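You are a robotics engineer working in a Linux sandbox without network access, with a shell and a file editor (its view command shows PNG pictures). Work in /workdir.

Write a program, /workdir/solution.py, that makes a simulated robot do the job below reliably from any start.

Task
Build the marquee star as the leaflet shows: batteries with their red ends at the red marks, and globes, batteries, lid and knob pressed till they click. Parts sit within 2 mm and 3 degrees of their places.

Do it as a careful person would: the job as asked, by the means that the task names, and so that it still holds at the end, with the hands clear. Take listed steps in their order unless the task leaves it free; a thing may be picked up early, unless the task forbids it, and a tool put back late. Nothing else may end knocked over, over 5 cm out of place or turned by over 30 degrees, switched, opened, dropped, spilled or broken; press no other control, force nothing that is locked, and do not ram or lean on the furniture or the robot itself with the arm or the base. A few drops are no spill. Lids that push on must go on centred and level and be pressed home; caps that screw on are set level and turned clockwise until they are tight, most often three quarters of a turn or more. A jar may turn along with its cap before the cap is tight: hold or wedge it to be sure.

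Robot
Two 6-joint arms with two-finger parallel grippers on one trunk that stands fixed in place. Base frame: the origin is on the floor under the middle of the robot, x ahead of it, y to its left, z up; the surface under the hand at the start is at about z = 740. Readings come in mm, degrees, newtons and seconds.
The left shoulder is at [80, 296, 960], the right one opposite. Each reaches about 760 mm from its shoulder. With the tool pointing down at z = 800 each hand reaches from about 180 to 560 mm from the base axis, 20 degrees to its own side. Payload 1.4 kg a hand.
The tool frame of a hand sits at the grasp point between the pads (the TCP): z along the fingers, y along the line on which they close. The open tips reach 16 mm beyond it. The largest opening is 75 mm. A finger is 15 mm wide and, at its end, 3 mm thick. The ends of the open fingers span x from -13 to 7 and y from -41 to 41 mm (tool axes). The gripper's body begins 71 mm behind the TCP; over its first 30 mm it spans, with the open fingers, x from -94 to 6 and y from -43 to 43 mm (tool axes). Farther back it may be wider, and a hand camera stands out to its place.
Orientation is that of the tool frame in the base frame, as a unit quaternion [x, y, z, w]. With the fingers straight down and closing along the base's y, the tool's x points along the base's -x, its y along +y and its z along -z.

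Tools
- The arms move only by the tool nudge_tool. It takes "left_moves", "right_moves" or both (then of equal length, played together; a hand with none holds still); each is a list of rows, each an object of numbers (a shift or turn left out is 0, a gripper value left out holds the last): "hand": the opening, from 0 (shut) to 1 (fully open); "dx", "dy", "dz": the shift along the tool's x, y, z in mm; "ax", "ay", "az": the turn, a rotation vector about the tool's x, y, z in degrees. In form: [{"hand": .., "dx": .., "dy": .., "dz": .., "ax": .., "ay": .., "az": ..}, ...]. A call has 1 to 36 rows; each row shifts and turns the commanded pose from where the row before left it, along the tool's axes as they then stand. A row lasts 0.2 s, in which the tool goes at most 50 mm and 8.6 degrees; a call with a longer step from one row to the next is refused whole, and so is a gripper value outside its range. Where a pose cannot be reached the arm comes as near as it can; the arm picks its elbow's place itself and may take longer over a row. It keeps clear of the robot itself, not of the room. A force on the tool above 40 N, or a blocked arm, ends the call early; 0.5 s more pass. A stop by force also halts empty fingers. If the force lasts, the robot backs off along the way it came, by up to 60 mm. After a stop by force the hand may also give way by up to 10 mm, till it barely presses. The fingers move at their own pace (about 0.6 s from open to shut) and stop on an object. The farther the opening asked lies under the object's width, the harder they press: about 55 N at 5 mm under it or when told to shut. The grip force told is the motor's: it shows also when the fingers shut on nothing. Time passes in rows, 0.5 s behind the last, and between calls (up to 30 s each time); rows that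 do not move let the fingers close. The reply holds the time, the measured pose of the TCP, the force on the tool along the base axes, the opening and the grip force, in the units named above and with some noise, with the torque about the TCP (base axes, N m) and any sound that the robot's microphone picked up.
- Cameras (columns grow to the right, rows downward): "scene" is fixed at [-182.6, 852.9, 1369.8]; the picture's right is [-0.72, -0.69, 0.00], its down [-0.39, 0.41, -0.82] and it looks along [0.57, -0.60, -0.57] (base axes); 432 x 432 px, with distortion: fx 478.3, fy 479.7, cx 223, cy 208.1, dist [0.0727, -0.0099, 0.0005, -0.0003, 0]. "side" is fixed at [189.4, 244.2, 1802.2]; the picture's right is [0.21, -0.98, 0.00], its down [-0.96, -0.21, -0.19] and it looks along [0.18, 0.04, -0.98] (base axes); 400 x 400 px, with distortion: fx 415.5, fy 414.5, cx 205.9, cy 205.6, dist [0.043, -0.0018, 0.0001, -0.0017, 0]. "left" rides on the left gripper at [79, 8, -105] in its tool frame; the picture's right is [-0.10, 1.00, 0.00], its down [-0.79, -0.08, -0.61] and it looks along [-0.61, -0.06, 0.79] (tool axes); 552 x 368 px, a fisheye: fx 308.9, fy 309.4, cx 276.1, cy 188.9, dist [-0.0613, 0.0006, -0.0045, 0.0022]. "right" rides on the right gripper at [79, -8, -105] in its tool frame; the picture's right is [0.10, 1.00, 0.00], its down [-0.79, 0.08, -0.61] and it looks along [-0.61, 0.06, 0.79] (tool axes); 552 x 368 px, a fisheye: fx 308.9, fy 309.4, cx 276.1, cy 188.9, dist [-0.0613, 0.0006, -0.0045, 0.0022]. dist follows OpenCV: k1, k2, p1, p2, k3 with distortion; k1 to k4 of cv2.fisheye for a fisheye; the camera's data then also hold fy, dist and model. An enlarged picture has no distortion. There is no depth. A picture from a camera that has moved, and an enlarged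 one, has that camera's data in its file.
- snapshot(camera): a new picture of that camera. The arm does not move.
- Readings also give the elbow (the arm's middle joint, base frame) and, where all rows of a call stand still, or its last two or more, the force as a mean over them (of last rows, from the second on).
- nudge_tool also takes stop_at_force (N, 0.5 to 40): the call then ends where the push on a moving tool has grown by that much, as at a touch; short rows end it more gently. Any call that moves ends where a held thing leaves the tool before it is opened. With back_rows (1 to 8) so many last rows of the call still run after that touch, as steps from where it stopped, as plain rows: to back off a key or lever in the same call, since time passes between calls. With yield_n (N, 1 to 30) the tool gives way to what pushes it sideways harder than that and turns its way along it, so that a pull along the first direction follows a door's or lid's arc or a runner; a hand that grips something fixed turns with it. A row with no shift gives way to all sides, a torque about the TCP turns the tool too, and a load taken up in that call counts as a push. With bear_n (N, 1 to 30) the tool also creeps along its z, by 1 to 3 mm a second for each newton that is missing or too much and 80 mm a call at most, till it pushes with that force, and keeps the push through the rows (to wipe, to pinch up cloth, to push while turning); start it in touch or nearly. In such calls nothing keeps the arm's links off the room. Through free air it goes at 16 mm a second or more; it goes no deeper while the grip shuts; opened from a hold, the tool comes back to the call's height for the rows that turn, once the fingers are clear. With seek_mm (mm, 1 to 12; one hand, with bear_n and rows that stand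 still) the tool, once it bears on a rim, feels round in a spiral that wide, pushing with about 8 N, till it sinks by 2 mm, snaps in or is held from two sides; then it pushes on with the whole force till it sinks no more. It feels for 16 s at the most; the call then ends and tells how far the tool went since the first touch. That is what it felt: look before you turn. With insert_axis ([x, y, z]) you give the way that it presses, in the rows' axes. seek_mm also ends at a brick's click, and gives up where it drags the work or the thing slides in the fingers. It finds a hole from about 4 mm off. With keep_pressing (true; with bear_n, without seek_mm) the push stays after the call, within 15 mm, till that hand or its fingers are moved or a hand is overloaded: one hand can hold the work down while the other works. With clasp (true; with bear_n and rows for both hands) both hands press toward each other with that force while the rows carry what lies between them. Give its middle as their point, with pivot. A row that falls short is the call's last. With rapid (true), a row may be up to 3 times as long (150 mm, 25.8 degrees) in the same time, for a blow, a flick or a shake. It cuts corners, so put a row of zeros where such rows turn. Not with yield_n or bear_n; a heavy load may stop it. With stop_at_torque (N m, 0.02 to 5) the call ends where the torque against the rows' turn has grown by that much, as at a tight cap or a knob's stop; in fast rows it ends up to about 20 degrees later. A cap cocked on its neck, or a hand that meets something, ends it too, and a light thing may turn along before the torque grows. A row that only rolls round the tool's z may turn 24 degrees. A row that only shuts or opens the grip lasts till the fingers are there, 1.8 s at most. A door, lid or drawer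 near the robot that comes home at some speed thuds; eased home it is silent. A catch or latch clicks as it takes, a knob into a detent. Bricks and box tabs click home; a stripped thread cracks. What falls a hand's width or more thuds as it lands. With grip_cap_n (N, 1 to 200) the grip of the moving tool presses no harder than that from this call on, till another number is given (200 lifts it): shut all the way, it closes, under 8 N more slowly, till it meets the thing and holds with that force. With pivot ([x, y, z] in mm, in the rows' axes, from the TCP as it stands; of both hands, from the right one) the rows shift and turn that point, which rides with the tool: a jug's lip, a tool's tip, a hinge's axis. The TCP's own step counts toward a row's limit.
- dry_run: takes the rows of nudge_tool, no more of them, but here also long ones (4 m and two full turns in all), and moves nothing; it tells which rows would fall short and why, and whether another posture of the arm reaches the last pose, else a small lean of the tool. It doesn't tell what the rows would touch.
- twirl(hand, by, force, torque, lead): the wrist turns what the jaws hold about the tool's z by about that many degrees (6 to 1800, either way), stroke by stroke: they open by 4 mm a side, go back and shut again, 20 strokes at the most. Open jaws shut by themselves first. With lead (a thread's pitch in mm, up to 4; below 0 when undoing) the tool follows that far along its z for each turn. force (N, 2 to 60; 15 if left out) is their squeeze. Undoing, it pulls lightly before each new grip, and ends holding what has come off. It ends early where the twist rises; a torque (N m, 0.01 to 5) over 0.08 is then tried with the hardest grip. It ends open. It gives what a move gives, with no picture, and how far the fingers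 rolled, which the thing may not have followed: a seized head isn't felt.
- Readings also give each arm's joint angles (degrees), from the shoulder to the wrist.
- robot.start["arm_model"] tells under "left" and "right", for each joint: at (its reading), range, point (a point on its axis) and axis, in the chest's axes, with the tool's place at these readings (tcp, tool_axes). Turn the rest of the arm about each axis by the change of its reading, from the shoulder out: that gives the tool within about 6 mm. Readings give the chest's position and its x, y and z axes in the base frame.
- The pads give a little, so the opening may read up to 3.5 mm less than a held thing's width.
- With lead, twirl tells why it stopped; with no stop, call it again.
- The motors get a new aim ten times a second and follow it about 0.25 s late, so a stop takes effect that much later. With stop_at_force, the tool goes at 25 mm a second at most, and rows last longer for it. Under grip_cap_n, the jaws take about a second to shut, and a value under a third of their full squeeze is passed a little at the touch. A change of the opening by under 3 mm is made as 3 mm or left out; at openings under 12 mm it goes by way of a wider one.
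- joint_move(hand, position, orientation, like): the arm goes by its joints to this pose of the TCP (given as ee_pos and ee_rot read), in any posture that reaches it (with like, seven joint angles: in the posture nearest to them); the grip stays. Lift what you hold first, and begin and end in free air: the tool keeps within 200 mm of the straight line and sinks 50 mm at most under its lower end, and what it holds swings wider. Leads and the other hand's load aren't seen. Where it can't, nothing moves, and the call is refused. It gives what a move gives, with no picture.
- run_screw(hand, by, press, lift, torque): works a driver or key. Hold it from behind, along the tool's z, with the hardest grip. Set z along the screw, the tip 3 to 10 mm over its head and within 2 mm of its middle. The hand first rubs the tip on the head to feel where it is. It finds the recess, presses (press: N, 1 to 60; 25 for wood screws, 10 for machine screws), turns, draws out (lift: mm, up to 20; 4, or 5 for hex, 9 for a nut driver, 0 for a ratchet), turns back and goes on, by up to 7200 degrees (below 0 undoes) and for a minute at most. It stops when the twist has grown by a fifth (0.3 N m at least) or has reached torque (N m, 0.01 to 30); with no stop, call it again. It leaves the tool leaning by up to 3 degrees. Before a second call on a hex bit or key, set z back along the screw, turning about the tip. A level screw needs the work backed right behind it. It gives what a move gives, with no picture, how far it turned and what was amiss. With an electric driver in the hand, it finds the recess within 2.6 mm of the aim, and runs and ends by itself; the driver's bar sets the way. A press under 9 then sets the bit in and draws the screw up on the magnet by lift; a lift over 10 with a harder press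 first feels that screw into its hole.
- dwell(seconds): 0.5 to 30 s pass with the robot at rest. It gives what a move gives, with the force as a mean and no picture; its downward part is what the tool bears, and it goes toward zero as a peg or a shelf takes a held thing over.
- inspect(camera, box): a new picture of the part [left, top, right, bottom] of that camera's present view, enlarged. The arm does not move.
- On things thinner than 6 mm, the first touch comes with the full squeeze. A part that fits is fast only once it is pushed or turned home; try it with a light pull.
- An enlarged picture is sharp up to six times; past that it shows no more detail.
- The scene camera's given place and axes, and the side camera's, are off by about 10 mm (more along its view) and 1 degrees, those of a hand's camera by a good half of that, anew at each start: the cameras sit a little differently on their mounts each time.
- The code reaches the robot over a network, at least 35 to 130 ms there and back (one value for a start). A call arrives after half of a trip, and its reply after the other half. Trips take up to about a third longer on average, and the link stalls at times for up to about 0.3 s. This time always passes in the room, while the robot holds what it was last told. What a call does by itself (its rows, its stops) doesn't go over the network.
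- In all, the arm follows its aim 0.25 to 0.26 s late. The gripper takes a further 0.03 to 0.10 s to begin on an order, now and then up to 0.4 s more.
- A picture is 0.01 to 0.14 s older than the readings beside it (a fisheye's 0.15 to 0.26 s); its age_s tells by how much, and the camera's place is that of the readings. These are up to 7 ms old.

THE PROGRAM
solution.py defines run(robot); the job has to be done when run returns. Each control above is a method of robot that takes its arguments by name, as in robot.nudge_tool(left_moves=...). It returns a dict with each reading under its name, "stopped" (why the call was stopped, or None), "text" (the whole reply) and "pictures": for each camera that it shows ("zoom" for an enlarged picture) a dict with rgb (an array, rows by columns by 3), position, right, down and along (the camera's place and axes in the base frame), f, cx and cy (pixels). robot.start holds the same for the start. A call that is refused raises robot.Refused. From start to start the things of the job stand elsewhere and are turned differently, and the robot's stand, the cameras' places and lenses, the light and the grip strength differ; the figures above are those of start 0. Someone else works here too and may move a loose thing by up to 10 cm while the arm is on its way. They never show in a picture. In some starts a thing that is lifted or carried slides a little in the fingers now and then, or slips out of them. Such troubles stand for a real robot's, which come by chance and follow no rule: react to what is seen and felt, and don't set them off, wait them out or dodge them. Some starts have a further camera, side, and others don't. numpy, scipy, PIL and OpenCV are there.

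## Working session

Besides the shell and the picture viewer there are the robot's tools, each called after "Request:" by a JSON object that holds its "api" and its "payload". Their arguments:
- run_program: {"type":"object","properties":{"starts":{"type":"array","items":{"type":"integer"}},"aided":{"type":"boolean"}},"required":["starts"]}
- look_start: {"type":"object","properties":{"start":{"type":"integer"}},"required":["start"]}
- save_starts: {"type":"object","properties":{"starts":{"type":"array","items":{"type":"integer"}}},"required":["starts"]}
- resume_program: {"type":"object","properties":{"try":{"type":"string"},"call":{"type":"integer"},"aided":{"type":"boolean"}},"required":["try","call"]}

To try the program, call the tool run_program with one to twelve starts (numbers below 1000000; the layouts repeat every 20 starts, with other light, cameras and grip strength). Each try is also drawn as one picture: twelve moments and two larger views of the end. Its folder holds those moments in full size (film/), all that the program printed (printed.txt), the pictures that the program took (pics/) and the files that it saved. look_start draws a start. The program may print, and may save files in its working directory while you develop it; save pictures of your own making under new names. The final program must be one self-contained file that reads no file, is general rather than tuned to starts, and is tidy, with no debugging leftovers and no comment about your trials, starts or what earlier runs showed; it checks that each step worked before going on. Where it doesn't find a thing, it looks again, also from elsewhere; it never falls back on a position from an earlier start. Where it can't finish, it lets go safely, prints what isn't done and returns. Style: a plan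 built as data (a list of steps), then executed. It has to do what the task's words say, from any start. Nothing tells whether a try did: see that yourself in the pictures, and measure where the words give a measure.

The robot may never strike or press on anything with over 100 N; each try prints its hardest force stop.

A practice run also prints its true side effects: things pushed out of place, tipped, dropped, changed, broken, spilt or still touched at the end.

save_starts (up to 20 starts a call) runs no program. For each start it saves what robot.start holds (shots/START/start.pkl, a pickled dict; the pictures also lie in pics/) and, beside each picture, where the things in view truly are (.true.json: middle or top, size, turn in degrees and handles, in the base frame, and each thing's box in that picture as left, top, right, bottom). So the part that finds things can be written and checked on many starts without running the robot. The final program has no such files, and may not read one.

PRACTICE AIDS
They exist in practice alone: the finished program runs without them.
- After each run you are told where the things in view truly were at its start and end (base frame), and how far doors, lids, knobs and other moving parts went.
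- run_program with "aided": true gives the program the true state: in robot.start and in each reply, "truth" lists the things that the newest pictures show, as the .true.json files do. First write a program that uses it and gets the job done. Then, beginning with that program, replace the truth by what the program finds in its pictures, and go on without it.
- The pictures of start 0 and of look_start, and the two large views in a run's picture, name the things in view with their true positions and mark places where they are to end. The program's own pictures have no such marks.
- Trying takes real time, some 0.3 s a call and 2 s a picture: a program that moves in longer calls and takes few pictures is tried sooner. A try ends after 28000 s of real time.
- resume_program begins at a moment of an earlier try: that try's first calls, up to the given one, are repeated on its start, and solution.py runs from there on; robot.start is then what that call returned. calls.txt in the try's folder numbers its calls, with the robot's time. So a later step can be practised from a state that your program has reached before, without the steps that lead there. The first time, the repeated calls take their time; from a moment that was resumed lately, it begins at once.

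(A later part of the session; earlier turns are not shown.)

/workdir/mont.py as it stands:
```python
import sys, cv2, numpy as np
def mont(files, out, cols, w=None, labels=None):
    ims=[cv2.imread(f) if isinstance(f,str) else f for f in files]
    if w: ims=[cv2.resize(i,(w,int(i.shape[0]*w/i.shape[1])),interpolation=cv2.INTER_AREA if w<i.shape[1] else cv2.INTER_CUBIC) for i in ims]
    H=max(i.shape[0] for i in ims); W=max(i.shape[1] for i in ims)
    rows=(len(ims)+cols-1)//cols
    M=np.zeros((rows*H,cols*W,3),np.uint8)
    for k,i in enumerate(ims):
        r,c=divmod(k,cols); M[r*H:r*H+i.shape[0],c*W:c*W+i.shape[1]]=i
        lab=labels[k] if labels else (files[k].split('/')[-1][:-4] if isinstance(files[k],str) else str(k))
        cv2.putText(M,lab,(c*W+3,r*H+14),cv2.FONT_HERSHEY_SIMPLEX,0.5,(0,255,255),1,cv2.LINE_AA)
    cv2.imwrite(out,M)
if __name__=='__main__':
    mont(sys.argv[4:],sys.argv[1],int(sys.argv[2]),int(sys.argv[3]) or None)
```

```bash
cd /workdir; ls; wc -l dev/*.py *.py; cat dev/m1_geom.py dev/m2_solids.py
```

```text
cal1.pkl
cal2.pkl
dev
mont.py
off.py
off_old.py
pics
runs
shots
solution.py
start0
survey.py
t.py
v
   86 dev/base.py
   14 dev/e1.py
   24 dev/e2.py
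   28 dev/e3.py
   27 dev/e4.py
   42 dev/e5.py
   31 dev/e6.py
   97 dev/m1_geom.py
   73 dev/m2_solids.py
  250 dev/m3_vision.py
   97 dev/m4_models.py
   36 dev/shapes0.py
   24 dev/shapes1.py
   14 mont.py
   22 off.py
   72 off_old.py
  117 solution.py
   12 survey.py
   13 t.py
 1079 total
import functools
import itertools

import cv2
import numpy as np
from scipy.optimize import least_squares
from scipy.spatial import ConvexHull
from scipy.spatial.transform import Rotation

# ----------------------------------------------------------------------------
# Poses (4 x 4 matrices, mm) and turns (degrees)
# ----------------------------------------------------------------------------

UP = np.array([0.0, 0.0, 1.0])
DOWN = np.diag([-1.0, 1.0, -1.0])


def turn(vector):
    return cv2.Rodrigues(np.radians(np.array(vector, float)))[0]


def turn_vector(R):
    return np.degrees(Rotation.from_matrix(R).as_rotvec())


def rx(angle):
    return turn([angle, 0, 0])


def ry(angle):
    return turn([0, angle, 0])


def rz(angle):
    return turn([0, 0, angle])


def pose(position=(0, 0, 0), R=np.eye(3)):
    T = np.eye(4)
    T[:3, :3], T[:3, 3] = R, position
    return T


def inv(T):
    return pose(-T[:3, :3].T @ T[:3, 3], T[:3, :3].T)


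def apply(T, points):
    return np.asarray(points, float) @ T[:3, :3].T + T[:3, 3]


def shifted(T, shift):
    return pose(T[:3, 3] + shift, T[:3, :3])


def twist(x):
    """The pose that shifts by x[:3] and turns by x[3:]."""
    return pose(x[:3], turn(x[3:6]))


def untwist(T):
    return np.r_[T[:3, 3], turn_vector(T[:3, :3])]


def norm(v):
    return float(np.linalg.norm(v))


def unit(v):
    return np.asarray(v, float) / (norm(v) + 1e-12)


def angle_between(a, b):
    return float(np.degrees(np.arccos(np.clip(unit(a) @ unit(b), -1, 1))))


def turn_between(A, B):
    return norm(turn_vector(A[:3, :3].T @ B[:3, :3]))


def swing(a, b):
    """The shortest turn that takes direction a to direction b."""
    return turn(unit(np.cross(a, b)) * angle_between(a, b))


def heading(v):
    return float(np.degrees(np.arctan2(v[1], v[0])))


def wrap(angle, period=360.0):
    return (angle + period / 2) % period - period / 2


def polar(radius, angle):
    return radius * np.array([np.cos(np.radians(angle)), np.sin(np.radians(angle))])


# ----------------------------------------------------------------------------
# Convex solids, of which all things are modelled
# ----------------------------------------------------------------------------

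PAINTS = {
    'black': (14, 13, 12), 'board': (150, 138, 121), 'table': (160, 141, 105), 'felt': (66, 62, 57),
    'wood': (165, 122, 65), 'gold': (140, 92, 18), 'teal': (28, 112, 88), 'pink': (170, 72, 84),
    'red': (150, 20, 14), 'white': (196, 181, 162), 'lamp': (180, 160, 105), 'steel': (70, 65, 55),
    'hand': (15, 14, 13),
}


class Solid:
    """The convex hull of some points. Only a traced solid's outline is sought in pictures."""

    def __init__(self, points, paint, traced=True):
        self.points, self.paint, self.traced = np.array(points, float), paint, traced
        self.planes = np.unique(ConvexHull(self.points).equations.round(6), axis=0)
        self.middle = (self.points.min(0) + self.points.max(0)) / 2
        self.radius = np.linalg.norm(self.points - self.middle, axis=1).max()

    def corners(self, eye):
        return self.points

    def depths(self, eyes, rays):
        """How far along each unit ray the solid begins; inf where it is missed."""
        slope = rays @ self.planes[:, :3].T
        t = -(eyes @ self.planes[:, :3].T + self.planes[:, 3]) / np.where(np.abs(slope) < 1e-9, 1e-9, slope)
        enter = np.where(slope <= -1e-9, t, -np.inf).max(-1)
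        leave = np.where(slope > -1e-9, t, np.inf).min(-1)
        return np.where((enter < leave) & (enter > 0), enter, np.inf)


class Ball:
    def __init__(self, radius, paint):
        self.middle, self.radius, self.paint, self.traced = np.zeros(3), radius, paint, True
        self.points = radius * np.array([p for p in itertools.product((-1, 0, 1), repeat=3) if any(p)], float)
        self.points *= radius / np.linalg.norm(self.points, axis=1, keepdims=True)

    def corners(self, eye):
        share = self.radius / norm(eye)
        rim = np.c_[polar(self.radius * np.sqrt(max(1 - share ** 2, 0)), np.arange(0, 360, 3.0)).T,
                    np.full(120, self.radius * share)]
        return rim @ swing(UP, eye + 1e-6).T

    def depths(self, eyes, rays):
        along = -(rays * eyes).sum(-1)
        square = along ** 2 - (eyes * eyes).sum(-1) + self.radius ** 2
        return np.where((square > 0) & (along > 0), along - np.sqrt(np.abs(square)), np.inf)


def prism(outline, bottom, top, paint, traced=True):
    return Solid([(x, y, z) for x, y in outline for z in (bottom, top)], paint, traced)


def block(xs, ys, zs, paint, traced=True):
    return Solid(list(itertools.product(xs, ys, zs)), paint, traced)


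def lathe(profile, paint, place=np.eye(4), traced=True):
    """A round solid about z from (radius, height) pairs."""
    rings = [(*polar(r, a), z) for r, z in profile for a in np.arange(0, 360, 9.0)]
    return Solid(apply(place, rings), paint, traced)


def star(tip, notch, bottom, top, paint):
    return [prism([(0, 0), polar(notch, a - 36), polar(tip, a), polar(notch, a + 36)], bottom, top, paint)
            for a in STAR_POINTS]


STAR_POINTS = (90, 162, 18, 234, 306)
```

```bash
cd /workdir; cat dev/m3_vision.py
```

```text
# ----------------------------------------------------------------------------
# Pictures: the outlines of the models are fitted to the edges in them
# ----------------------------------------------------------------------------

class View:
    """A picture with its lens. Points are given in the camera's frame (right, down, along)."""

    def __init__(self, picture):
        self.image = np.asarray(picture['rgb'], np.float32)
        self.size = np.array(self.image.shape[1::-1])
        self.focal = np.array([picture['f'], picture.get('fy', picture['f'])])
        self.centre = np.array([picture['cx'], picture['cy']])
        self.fisheye = picture.get('model') == 'fisheye'
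        self.bend = picture.get('dist', np.zeros(4))

    def stretch(self, angle):
        return angle * (1 + sum(k * angle ** (2 * i + 2) for i, k in enumerate(self.bend[:4])))

    def project(self, points):
        points = np.asarray(points, float)
        if self.fisheye:
            off = np.hypot(points[..., :1], points[..., 1:2]) + 1e-9
            flat = points[..., :2] / off * self.stretch(np.minimum(np.arctan2(off, points[..., 2:]), 1.3))
        else:
            flat = points[..., :2] / np.maximum(points[..., 2:], 1e-3)
        return flat * self.focal + self.centre

    def rays(self, pixels):
        flat = (np.asarray(pixels, float) - self.centre) / self.focal
        off = np.hypot(flat[..., :1], flat[..., 1:]) + 1e-9
        table = np.linspace(0, 1.3, 300)
        angle = np.interp(off, self.stretch(table), table) if self.fisheye else np.arctan(off)
        return np.concatenate([flat / off * np.sin(angle), np.cos(angle)], -1)

    def holds(self, pixels, margin=0.0):
        inside = ((pixels >= margin) & (pixels <= self.size - 1 - margin)).all(-1)
        return inside & (np.linalg.norm((pixels - self.centre) / self.focal, axis=-1) < 0.93 if self.fisheye else True)

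    def colours(self, pixels):
        grid = pixels.astype(np.float32)
        return cv2.remap(self.image, grid[..., 0], grid[..., 1], cv2.INTER_LINEAR, borderMode=cv2.BORDER_REPLICATE)


def cast(bodies, rays):
    """For each ray, the number of the first solid met among all bodies' solids, or -1."""
    nearest, first, number = np.full(len(rays), np.inf), np.full(len(rays), -1), 0
    for solids, place in bodies:
        eye, local = inv(place)[:3, 3], rays @ place[:3, :3]
        to = np.array([solid.middle for solid in solids]) - eye
        reached = (to @ local.T) ** 2 >= ((to * to).sum(1) - [solid.radius ** 2 for solid in solids])[:, None]
        for i in np.flatnonzero(reached.any(1)):
            near = np.flatnonzero(reached[i])
            depth = solids[i].depths(eye, local[near])
            closer = depth < nearest[near]
            nearest[near[closer]], first[near[closer]] = depth[closer], number + i
        number += len(solids)
    return first


def trace(view, solid, place, spacing):
    """Points along a solid's outline (its own frame), their pixels and the outward normals there."""
    corners = solid.corners(inv(place)[:3, 3])
    seen = apply(place, corners)
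    if seen[:, 2].min() < 3:
        return np.zeros((0, 3)), np.zeros((0, 2)), np.zeros((0, 2))
    flat = seen[:, :2] / seen[:, 2:] * view.focal[0]
    ring = cv2.convexHull(flat.astype(np.float32), returnPoints=False)[:, 0]
    after = np.roll(ring, -1)
    lengths = np.linalg.norm(flat[after] - flat[ring], axis=1) + 1e-9
    ends = np.cumsum(lengths)
    count = int(np.clip(ends[-1] / spacing, 8, 600))
    at = (np.arange(count) + 0.5) * ends[-1] / count
    side = np.searchsorted(ends, at)
    a, b = ring[side], after[side]
    share = 1 - (ends[side] - at) / lengths[side]
    share = share * seen[a, 2] / (share * seen[a, 2] + (1 - share) * seen[b, 2])
    points = corners[a] + share[:, None] * (corners[b] - corners[a])
    pixels = view.project(apply(place, points))
    tangent = view.project(apply(place, points + 1e-3 * (corners[b] - corners[a]))) - pixels
    normals = np.c_[tangent[:, 1], -tangent[:, 0]] / (np.linalg.norm(tangent, axis=1)[:, None] + 1e-15)
    keep = view.holds(pixels, 3)
    return points[keep], pixels[keep], normals[keep]


def tone(colours):
    return np.log(np.asarray(colours, np.float32) + 12)


def likeness(steps, expected):
    """How well steps of tone (last axis: the colours) match the expected one, from 0 to 1.

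    The more two paints differ in hue, the less it counts which of them is lit more brightly.
    """
    light = expected.mean(-1, keepdims=True)
    hue = np.linalg.norm(expected - light, axis=-1, keepdims=True)
    dimming = 1 - np.clip(np.abs(light) / (2.5 * hue + 1e-6), 0.2, 1)
    steps, expected = steps - dimming * steps.mean(-1, keepdims=True), expected - dimming * light
    size = np.linalg.norm(expected, axis=-1)
    agree = np.maximum((steps * expected).sum(-1), 0) / size
    strength = agree / size * (agree / (np.linalg.norm(steps, axis=-1) + 1e-6)) ** 3
    return strength / (strength + 0.35)


class Outline:
    """The visible edges of a model, each with the step of tone that is expected across it."""

    def __init__(self, view, solids, place, others=(), backdrop='table', spacing=4.0):
        traced = [(i, *trace(view, s, place, spacing)) for i, s in enumerate(solids) if s.traced]
        owner = np.concatenate([np.full(len(t[1]), t[0]) for t in traced])
        points, pixels, normals = (np.concatenate([t[k] for t in traced]) for k in (1, 2, 3))
        bodies = [(solids, place), *others]
        paints = np.array([s.paint for body, _ in bodies for s in body] + [backdrop])
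        probes = pixels + np.array([-2.2, -0.3, 0.3, 2.2])[:, None, None] * normals
        deep, inner, outer, far = cast(bodies, view.rays(probes.reshape(-1, 2))).reshape(4, -1)
        tones = tone([PAINTS[p] for p in paints])
        steps = tones[inner] - tones[outer]
        keep = ((inner == owner) & (paints[deep] == paints[inner]) & (paints[far] == paints[outer])
                & (np.linalg.norm(steps, axis=1) > 0.12))
        self.view, self.owner, self.steps = view, owner[keep], steps[keep]
        self.points, self.pixels, self.normals = points[keep], pixels[keep], normals[keep]

    def __len__(self):
        return len(self.points)

    def profiles(self, reach):
        """Colours across each edge, and how well each offset looks like the expected step."""
        offsets = np.arange(-reach - 4, reach + 5.0)
        across = self.pixels[:, None] + offsets[:, None] * self.normals[:, None]
        along = (self.normals[:, ::-1] * [1, -1])[:, None]
        colours = sum(self.view.colours(across + k * along) for k in (-1.5, 0, 1.5)) / 3
        t = tone(colours)
        steps = (t[:, 1:-7] + t[:, 2:-6] + t[:, 3:-5] - t[:, 5:-3] - t[:, 6:-2] - t[:, 7:-1]) / 3
        return colours, likeness(steps, self.steps[:, None]) * self.view.holds(across[:, 4:-4], 1)

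    def find(self, reach):
        """The offset of the best edge along each normal, to a fraction of a pixel, and its quality."""
        colours, score = self.profiles(reach)
        offsets, rows = np.arange(-reach, reach + 1.0), np.arange(len(self))
        peaks = (score >= np.roll(score, 1, 1)) & (score >= np.roll(score, -1, 1))
        best = np.argmax(score * peaks * np.exp(-0.5 * (offsets / (0.8 * reach)) ** 2), axis=1)
        near = colours[rows[:, None], best[:, None] + np.arange(1, 8)] ** EDGE_GAMMA
        rise = np.einsum('nlc,nc->nl', np.diff(near, axis=1), near[:, -2] - near[:, 1])
        rise = np.maximum(rise - 0.15 * rise.max(1, keepdims=True), 1e-9)
        return offsets[best] + rise @ np.arange(-2.5, 3) / rise.sum(1), score[rows, best]

    def best_shift(self, reach):
        """The shift of the whole outline, within reach pixels, that meets the most edges."""
        pace = max(1, reach // 24)
        score = self.profiles(int(1.5 * reach) + 1)[1]
        score = cv2.dilate(score.astype(np.float32), np.ones((1, 2 * max(pace, reach // 12) + 1)))
        grid = np.arange(-reach, reach + 1, pace)
        shifts = np.stack(np.meshgrid(grid, grid), -1).reshape(-1, 2)
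        columns = np.rint(self.normals @ shifts.T).astype(int) + score.shape[1] // 2
        total = np.take_along_axis(score, columns, 1).mean(0) * (1 - 0.1 * (shifts ** 2).sum(1) / reach ** 2)
        return shifts[np.argmax(total)]


EDGE_GAMMA = 1.0


class Fit:
    """A model's pose, found in a picture from a guess that may be off by reach (mm).

    spread says how far it may shift (mm) and turn (degrees) along the given axes. share is the part of the
    expected edges that the picture bears out, length how much edge there was to see (mm).
    """

    def __init__(self, view, camera, solids, guess, spread, others=(), reach=4.0, axes=np.eye(3)):
        self.place, self.share, self.length = guess, 0.0, 0.0
        back = inv(camera)
        others = [(body, back @ place) for body, place in others]
        outline = Outline(view, solids, back @ guess, others)
        if len(outline) < 10:
            return
        self.frame = pose(apply(guess, outline.points.mean(0)), axes)
        before, after = back @ self.frame, inv(self.frame) @ guess
        middle = before[:3, 3]
        scale = view.focal[0] / norm(middle)
        prior, x = np.diag(1 / np.array(spread, float) ** 2), np.zeros(6)
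        reach = int(np.clip(reach * scale, 3, 160))
        if reach > 8:
            aim = view.rays(view.project(middle) + outline.best_shift(reach)) * norm(middle)
            x[:3] = before[:3, :3].T @ (aim - middle)
            reach = max(6, reach // 2)
        for reach in (reach, max(4, reach // 2), max(4, reach // 4), 3):
            outline = Outline(view, solids, before @ twist(x) @ after, others)
            if len(outline) < 10:
                return
            offsets, quality = outline.find(reach)
            targets = outline.pixels + offsets[:, None] * outline.normals
            worth = np.clip((quality - 0.15) / 0.4, 0, 1) * min(1.0, 60 / len(outline))

            def misses(x):
                pixels = view.project(apply(before @ twist(x) @ after, outline.points))
                return ((pixels - targets) * outline.normals).sum(1)

            slopes = np.array([(misses(x + e) - misses(x - e)) / 0.02 for e in 0.01 * np.eye(6)]).T
            for width in reach * np.array([0.6, 0.4, 0.3, 0.25]):
                miss = misses(x)
                weight = worth / (1 + (miss / width) ** 2) ** 2 / (0.3 + 0.08 * reach) ** 2
                stiffness = slopes.T @ (weight[:, None] * slopes) + prior
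                x = x - np.linalg.solve(stiffness, slopes.T @ (weight * miss) + prior @ x)
        self.place, self.outline, self.targets = self.frame @ twist(x) @ after, outline, targets
        self.good = (np.abs(misses(x)) < max(1.3, 0.25 * scale)) & (quality > 0.2)
        self.share, self.length = float(self.good.mean()), 4.0 * len(outline) / scale
        self.covariance = np.linalg.inv(stiffness)


def scan(view, camera, solids, period, floor, backdrop, hidden, count):
    """Likely poses of a model that lies level anywhere in the picture, by laying its plan over a plan view."""
    size = max(norm(s.middle[:2]) + s.radius for s in solids)
    cell = float(np.clip(size / 30, 1.3, 4.0))
    above = View({'rgb': np.zeros((1000, 1000, 3)), 'f': 1e4, 'cx': 500, 'cy': 500})
    plan = Outline(above, solids, pose([0, 0, 5e3], rx(180)), backdrop=backdrop, spacing=max(4, size / 4))
    low = plan.points[:, 2] < plan.points[:, 2].min() + 25
    points, normals, steps = plan.points[low], plan.normals[low] * [1, -1], plan.steps[low]
    height = floor + points[:, 2].mean()

    corner = np.maximum(camera[:2, 3] - 520, WORKTOP[0])
    shape = ((np.minimum(camera[:2, 3] + 520, WORKTOP[1]) - corner) / cell).astype(int)
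    ground = np.concatenate([corner + cell * np.moveaxis(np.indices(shape), 0, -1), np.full((*shape, 1), height)], -1)
    pixels = view.project(apply(inv(camera), ground))
    clear = view.holds(pixels, 2)
    clear[clear] = ~hidden[tuple(pixels[clear].astype(int).T[::-1])]
    if not clear.any():
        return []
    window = tuple(slice(i.min(), i.max() + 1) for i in np.nonzero(clear))
    ground, pixels, clear = ground[window], pixels[window], cv2.erode(clear[window].astype(np.uint8), np.ones((5, 5)))
    tones = cv2.GaussianBlur(tone(view.colours(pixels)), (0, 0), 1.2)
    slopes = [cv2.Sobel(tones, -1, *order, scale=0.45) for order in ((0, 1), (1, 0))]
    pad = int(size / cell) + 2
    expected, sort = np.unique(steps.round(3), axis=0, return_inverse=True)

    @functools.cache
    def field(kind, eighth):
        dx, dy = polar(1, 22.5 * eighth).astype(np.float32)
        return np.pad(likeness(-dx * slopes[0] - dy * slopes[1], expected[kind]) * clear, pad)

    yaws = np.linspace(0, period, int(np.ceil(period / max(4, 170 * cell / size))), endpoint=False) if period else [0]
    scores = np.zeros((len(yaws), *clear.shape), np.float32)
    for score, yaw in zip(scores, yaws):
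        R = rz(yaw)[:2, :2]
        for (i, j), normal, kind in zip(np.rint(points[:, :2] @ R.T / cell).astype(int) + pad, normals @ R.T, sort):
            score += field(kind, round(heading(normal) / 22.5) % 16)[i:i + len(clear), j:j + clear.shape[1]]
    best = scores.max(0) / len(points)
    peaks = np.argwhere((best >= cv2.dilate(best, np.ones((9, 9)))) & (best > 0.12))
    peaks = sorted(peaks, key=lambda p: -best[tuple(p)])[:count]
    return [(best[i, j], pose([*ground[i, j, :2], floor], rz(yaws[scores[:, i, j].argmax()]))) for i, j in peaks]
```

```bash
cd /workdir; cat dev/m4_models.py; cat off.py; cat dev/base.py
```

```text
# ----------------------------------------------------------------------------
# The things of the job and the hand (mm)
# ----------------------------------------------------------------------------

TABLE = 740.0
WORKTOP = np.array([[100.0, -750.0], [850.0, 900.0]])
FELT = 6.0
SOCKETS = [polar(54, a) for a in STAR_POINTS]
SLOTS = [(-14, y) for y in (-109, -127, -145)]
SHAFT = (45.9, -126.8)


def backboard():
    """x across the star, y toward its top point; the battery box lies below the star, its red marks toward +x."""
    solids = star(108.3, 57.4, 2.7, 3, 'board') + star(99.7, 52.9, 3, 9.4, 'board')
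    solids += [prism([(-56, -70), (64, -70), (64, -155), (62.5, -158.4), (59, -159.8), (-51, -159.8), (-54.5, -158.4),
                      (-56, -155)], 2.7, 3, 'board'),
               block((-50, 50), (-71, -40), (2.7, 3), 'board')]
    for at in SOCKETS:
        solids += [lathe([(5.8, 9.4), (5.8, 17.8), (4.7, 19.8)], 'black', pose([*at, 0])),
                   lathe([(2.26, 19), (2.26, 22.2)], 'lamp', pose([*at, 0]))]
    xs, ys = np.array([-48.9, 20.9]), np.array([-155.2, -98.5])
    solids.append(block(xs, ys, (3, 5.6), 'black'))
    for end, inward in enumerate((1, -1)):
        solids += [block((xs[end], xs[end] + 8.9 * inward), ys, (3, 14), 'black'),
                   block(xs, (ys[end], ys[end] + 2.9 * inward), (3, 14), 'black'),
                   block(xs, (-127 + 8 * inward, -127 + 10 * inward), (3, 12), 'black', False)]
    for _, y in SLOTS:
        solids.append(block((-6.1, 6.2), (y - 5.2, y + 5.2), (5, 5.7), 'red'))
        solids += [block((x - dx, x + dx), (y - dy, y + dy), (5, 5.75), 'white')
                   for x, dx, dy in ((0, 3.1, 0.6), (0, 0.6, 3.1), (-30.4, 3, 0.6))]
    return solids + [lathe([(7.9, 3), (7.9, 9.2)], 'black', pose([*SHAFT, 0])),
                     lathe([(3, 9), (3, 20), (2, 22)], 'black', pose([*SHAFT, 0]), False)]


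def tray(fittings):
    edges = [block(xs, ys, (0, 12), 'wood') for k in (-1, 1)
             for xs, ys in (((124 * k, 130 * k), (-140, 140)), ((-130, 130), (134 * k, 140 * k)))]
    return [block((-124, 124), (-134, 134), (0, FELT - 1.5), 'felt', False)] + edges + fittings


def parts_tray():
    pegs = [lathe([(4.5, 4), (4.5, 11)], 'felt', pose([x, y, 0]), False)
            for x, y in ((-70, 95), (0, 95), (70, 95), (-35, 40), (35, 40))]
    cradles = [block((x - 3, x + 3), (y - 11.5, y + 11.5), (4, 18), 'wood', False)
               for x in (-74, -46) for y in (-99, -55, -11)]
    return tray(pegs + cradles)


def liner():
    holes = [lathe([(7.6, 2), (7.6, 2.55)], 'black', pose([*at, 0]), False) for at in SOCKETS]
    return star(99.4, 52.6, 0, 2.5, 'gold') + holes + [lathe([(12, 2.5), (12, 17.5), (10.8, 19)], 'pink')]


def rim():
    return [prism([polar(107.8, a), polar(57.3, a + k), polar(53.8, a + k), polar(101.3, a)], 0, 26, 'teal')
            for a in STAR_POINTS for k in (-36, 36)]


def globe(paint):
    return [Ball(12, paint), lathe([(8.7, -6), (8.7, -17.2)], paint)]


def battery():
    along = pose(R=ry(90))
    return [lathe([(7.1, -25), (7.1, 9.8)], 'white', along), lathe([(7.1, 9.8), (7.1, 23.5)], 'red', along),
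            lathe([(2.6, 23.5), (2.6, 25)], 'steel', along, False)]


def lid():
    return [block((-35, 35), (-28.5, 28.5), (0, 8.3), 'black'), block((-13, 13), (-3, 3), (8, 18), 'black')]


def knob():
    return [lathe([(9, 0), (9, 14.7), (7.7, 16)], 'pink')]


def leaflet():
    return [Solid([(x, y, z) for x in (-210, 210) for y, z in ((0, 0), (3, 0), (134, 265), (137, 265))], 'white')]


def finger(side):
    """A finger whose pad lies at y = 0, from its sections: z, the ends in x, the pad and the back in y."""
    sections = [(16.1, -7.1, 6.5, -0.15, 2.3), (-5, -25.5, 6.5, 0.3, 6.2), (-30, -53, 6.5, 0, 16),
                (-44, -94, 6.5, 0, 25), (-65, -94, 6.5, 0, 25)]
    rings = [[(x, side * y, z) for x in (x0, x1) for y in (y0, y1)] for z, x0, x1, y0, y1 in sections]
    return [Solid(a + b, 'hand', a is rings[0]) for a, b in zip(rings, rings[1:])]


FINGERS = {side: finger(side) for side in (-1, 1)}
PALM = [block((-94, 8), (-45, 45), (-100, -50), 'hand', False)]


def hand_bodies(tool, width):
    return [(FINGERS[side], tool @ pose([0, side * width / 2, 0])) for side in (-1, 1)] + [(PALM, tool)]


import json,glob,pickle,os,time,sys
for f in sorted(glob.glob('dev/m[0-9]*.py')): exec(compile(open(f).read(),f,'exec'))
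from mont import mont
np.set_printoptions(precision=2, suppress=True, linewidth=200)
if os.path.exists('v/a.png'): os.remove('v/a.png')
def loadpic(f):
    d=json.load(open(f[:-4]+'.json')); d={k:(np.array(v) if isinstance(v,list) else v) for k,v in d.items()}
    d['rgb']=cv2.imread(f)[:,:,::-1].copy(); return d
def campose(p): return pose(p['position'],Rotation.from_matrix(np.array([p[k] for k in('right','down','along')]).T).as_matrix())
def rd(r,h): return pose(r[h+'_ee_pos'],Rotation.from_quat(r[h+'_ee_rot']).as_matrix())
def gam(im,g=0.5): return (255*(im/255.)**g).astype(np.uint8)
def draw(view,camera,fits,s=1.0,g=0.7):
    im=cv2.resize(gam(view.image,g)[:,:,::-1],None,fx=s,fy=s,interpolation=cv2.INTER_CUBIC)
    for f in fits:
        if f.length:
            for u,ok in zip(view.project(apply(inv(camera)@f.place,f.outline.points)),f.good): cv2.circle(im,tuple(np.int32((u+.5)*s*8-4)),6,(0,255,0) if ok else (0,0,255),-1,cv2.LINE_AA,3)
    return im
def truth(s):
    th={}
    for f in glob.glob(f'shots/{s}/pics/*.true.json'):
        for x in json.load(open(f))['things']: th[(x['name'],tuple(x['centre']))]=x
    return list(th.values())
import time, pickle
import numpy as np, cv2
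from scipy.spatial.transform import Rotation as Rot
np.set_printoptions(precision=2, suppress=True, linewidth=200)
def pose(p, R):
    T=np.eye(4); T[:3,:3]=R; T[:3,3]=p; return T
def rd(r, h):
    return pose(r[h+'_ee_pos'], Rot.from_quat(r[h+'_ee_rot']).as_matrix())
DOWN=np.diag([-1.,1,-1])
def rv(v): return Rot.from_rotvec(np.radians(v)).as_matrix()
def rows_between(A,B,step=40,turn=7,n=None):
    d=B[:3,3]-A[:3,3]; w=Rot.from_matrix(A[:3,:3].T@B[:3,:3]).as_rotvec()
    if n is None: n=max(1,int(np.ceil(max(np.linalg.norm(d)/step,np.degrees(np.linalg.norm(w))/turn))))
    rows=[]; R=A[:3,:3]
    for i in range(n):
        s=R.T@d/n; a=np.degrees(w)/n
        rows.append(dict(dx=s[0],dy=s[1],dz=s[2],ax=a[0],ay=a[1],az=a[2]))
        R=R@Rot.from_rotvec(w/n).as_matrix()
    return [{k:float(v) for k,v in r.items()} for r in rows]
class Bot:
    def __init__(s,robot):
        s.r=robot; s.last=robot.start; s.log=[]
        s.cmd={h:rd(robot.start,h) for h in ('left','right')}
    def call(s,name,**kw):
        t=time.time()
        r=getattr(s.r,name)(**kw)
        if 'left_ee_pos' in r: s.last=r
        s.log.append((name,kw,{k:(v if k!='pictures' else {a:{c:d for c,d in b.items() if c!='rgb'} for a,b in v.items()}) for k,v in r.items()},{h:s.cmd[h].copy() for h in s.cmd}))
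        return r
    def go(s,h,T,step=40,turn=7,hand=None,hold=0,quiet=False,**kw):
        rows=rows_between(s.cmd[h],T,step,turn)+[{'dx':0.0} for _ in range(hold)]
        if hand is not None: rows[0]['hand']=hand
        s.cmd[h]=T.copy()
        while rows:
            r=s.call('nudge_tool',**{h+'_moves':rows[:36]},**kw); rows=rows[36:]
        M=rd(r,h)
        if not quiet: print(len(s.log),h,'t',r['time_s'],'cmd',T[:3,3],'err',M[:3,3]-T[:3,3],'rot',np.degrees(Rot.from_matrix(M[:3,:3]@T[:3,:3].T).as_rotvec()),'F',r[h+'_wrist_force'],'w',r[h+'_width'],r['stopped'],list(r.get('pictures',{})))
        return r
    def save(s):
        pickle.dump((s.log,{k:v for k,v in s.r.start.items() if k!='pictures'}),open('log.pkl','wb'))
def rx(a): return rv([a,0,0])
def ry(a): return rv([0,a,0])
def rz(a): return rv([0,0,a])
SIDE={'left':-1.0,'right':1.0}
LIM=np.array([[-148,173],[-88,118],[2,175],[-88,88],[2,178],[-118,118]],float)
L2=np.hypot(245,60); A2=np.degrees(np.arctan2(245,60))
def fk(h,q):
    s=SIDE[h]; R=rz(s*q[0]); p=np.array([60,-300*s,960.])+R@[20,0,0]
    R=R@ry(q[1]); p=p+R@[0,0,264]
    R=R@ry(q[2]-90); p=p+R@[245,0,60]
    R=R@ry(q[3]-90); p=p+R@[0,0,-74]
    R=R@rx(-s*(q[4]-90))@rz(-s*q[5])@DOWN
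    return pose(p+R@[44,0,166.3],R)
def ik(h,T):
    s=SIDE[h]; R=T[:3,:3]; W=T[:3,3]-R@[44,0,166.3]-[60,-300*s,960]
    yaw=np.degrees(np.arctan2(W[1],W[0])); M=rz(-yaw)@R@DOWN
    pitch,roll,spin=Rot.from_matrix(M).as_euler('YXZ',degrees=True)
    u=np.hypot(W[0],W[1])-20+74*np.sin(np.radians(pitch)); v=W[2]+74*np.cos(np.radians(pitch))
    d=np.hypot(u,v); c=(d*d-264**2-L2**2)/(2*264*L2)
    if abs(c)>=1: return None
    e=np.arccos(c); q2=np.degrees(np.arctan2(u,v)-np.arctan2(L2*np.sin(e),264+L2*c))
    q3=np.degrees(e)+90-A2
    return np.array([s*yaw,q2,q3,pitch+180-q2-q3,90-s*roll,-s*spin])
def joints(r,h): return np.array(r[h+'_joint angles'])[[0,1,3,4,5,6]]
def ok(h,T,m=3):
    q=ik(h,T); return q is not None and (q>LIM[:,0]+m).all() and (q<LIM[:,1]-m).all()
def fish(pic,P):
    X=(np.atleast_2d(P)-pic['position'])@np.array([pic['right'],pic['down'],pic['along']]).T
    r=np.hypot(X[:,0],X[:,1])+1e-9; t=np.arctan2(r,X[:,2]); k=pic['dist']
    td=t*(1+k[0]*t**2+k[1]*t**4+k[2]*t**6+k[3]*t**8)
    return np.c_[pic['f']*td*X[:,0]/r+pic['cx'],pic['fy']*td*X[:,1]/r+pic['cy']]
def cam_now(b,h):
    p=b.r.start['pictures'][h]; T0=rd(b.r.start,h); T=rd(b.last,h); D=T@np.linalg.inv(T0)
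    return dict(p,position=D[:3,:3]@p['position']+D[:3,3],**{k:D[:3,:3]@p[k] for k in('right','down','along')})
def zoom(b,h,P,rad):
    c=cam_now(b,h); u=fish(c,P)[0]; r=max(46,rad*309/np.linalg.norm(np.array(P)-c['position']))
    box=[int(max(0,u[0]-r)),int(max(0,u[1]-r)),int(min(552,u[0]+r)),int(min(368,u[1]+r))]
    try: return b.call('inspect',camera=h,box=box)
    except b.r.Refused as e: print('refused',box,e)
def pinbox(pic,P,rad):
    X=(np.array(P)-pic['position'])@np.array([pic['right'],pic['down'],pic['along']]).T
    u=pic['f']*X[:2]/X[2]+[pic['cx'],pic['cy']]; r=max(34,rad*pic['f']/X[2])
    return [int(u[0]-r),int(u[1]-r),int(u[0]+r),int(u[1]+r)]
import builtins
_out=open('out.txt','w')
def print(*a): builtins.print(*a,file=_out,flush=True)
```

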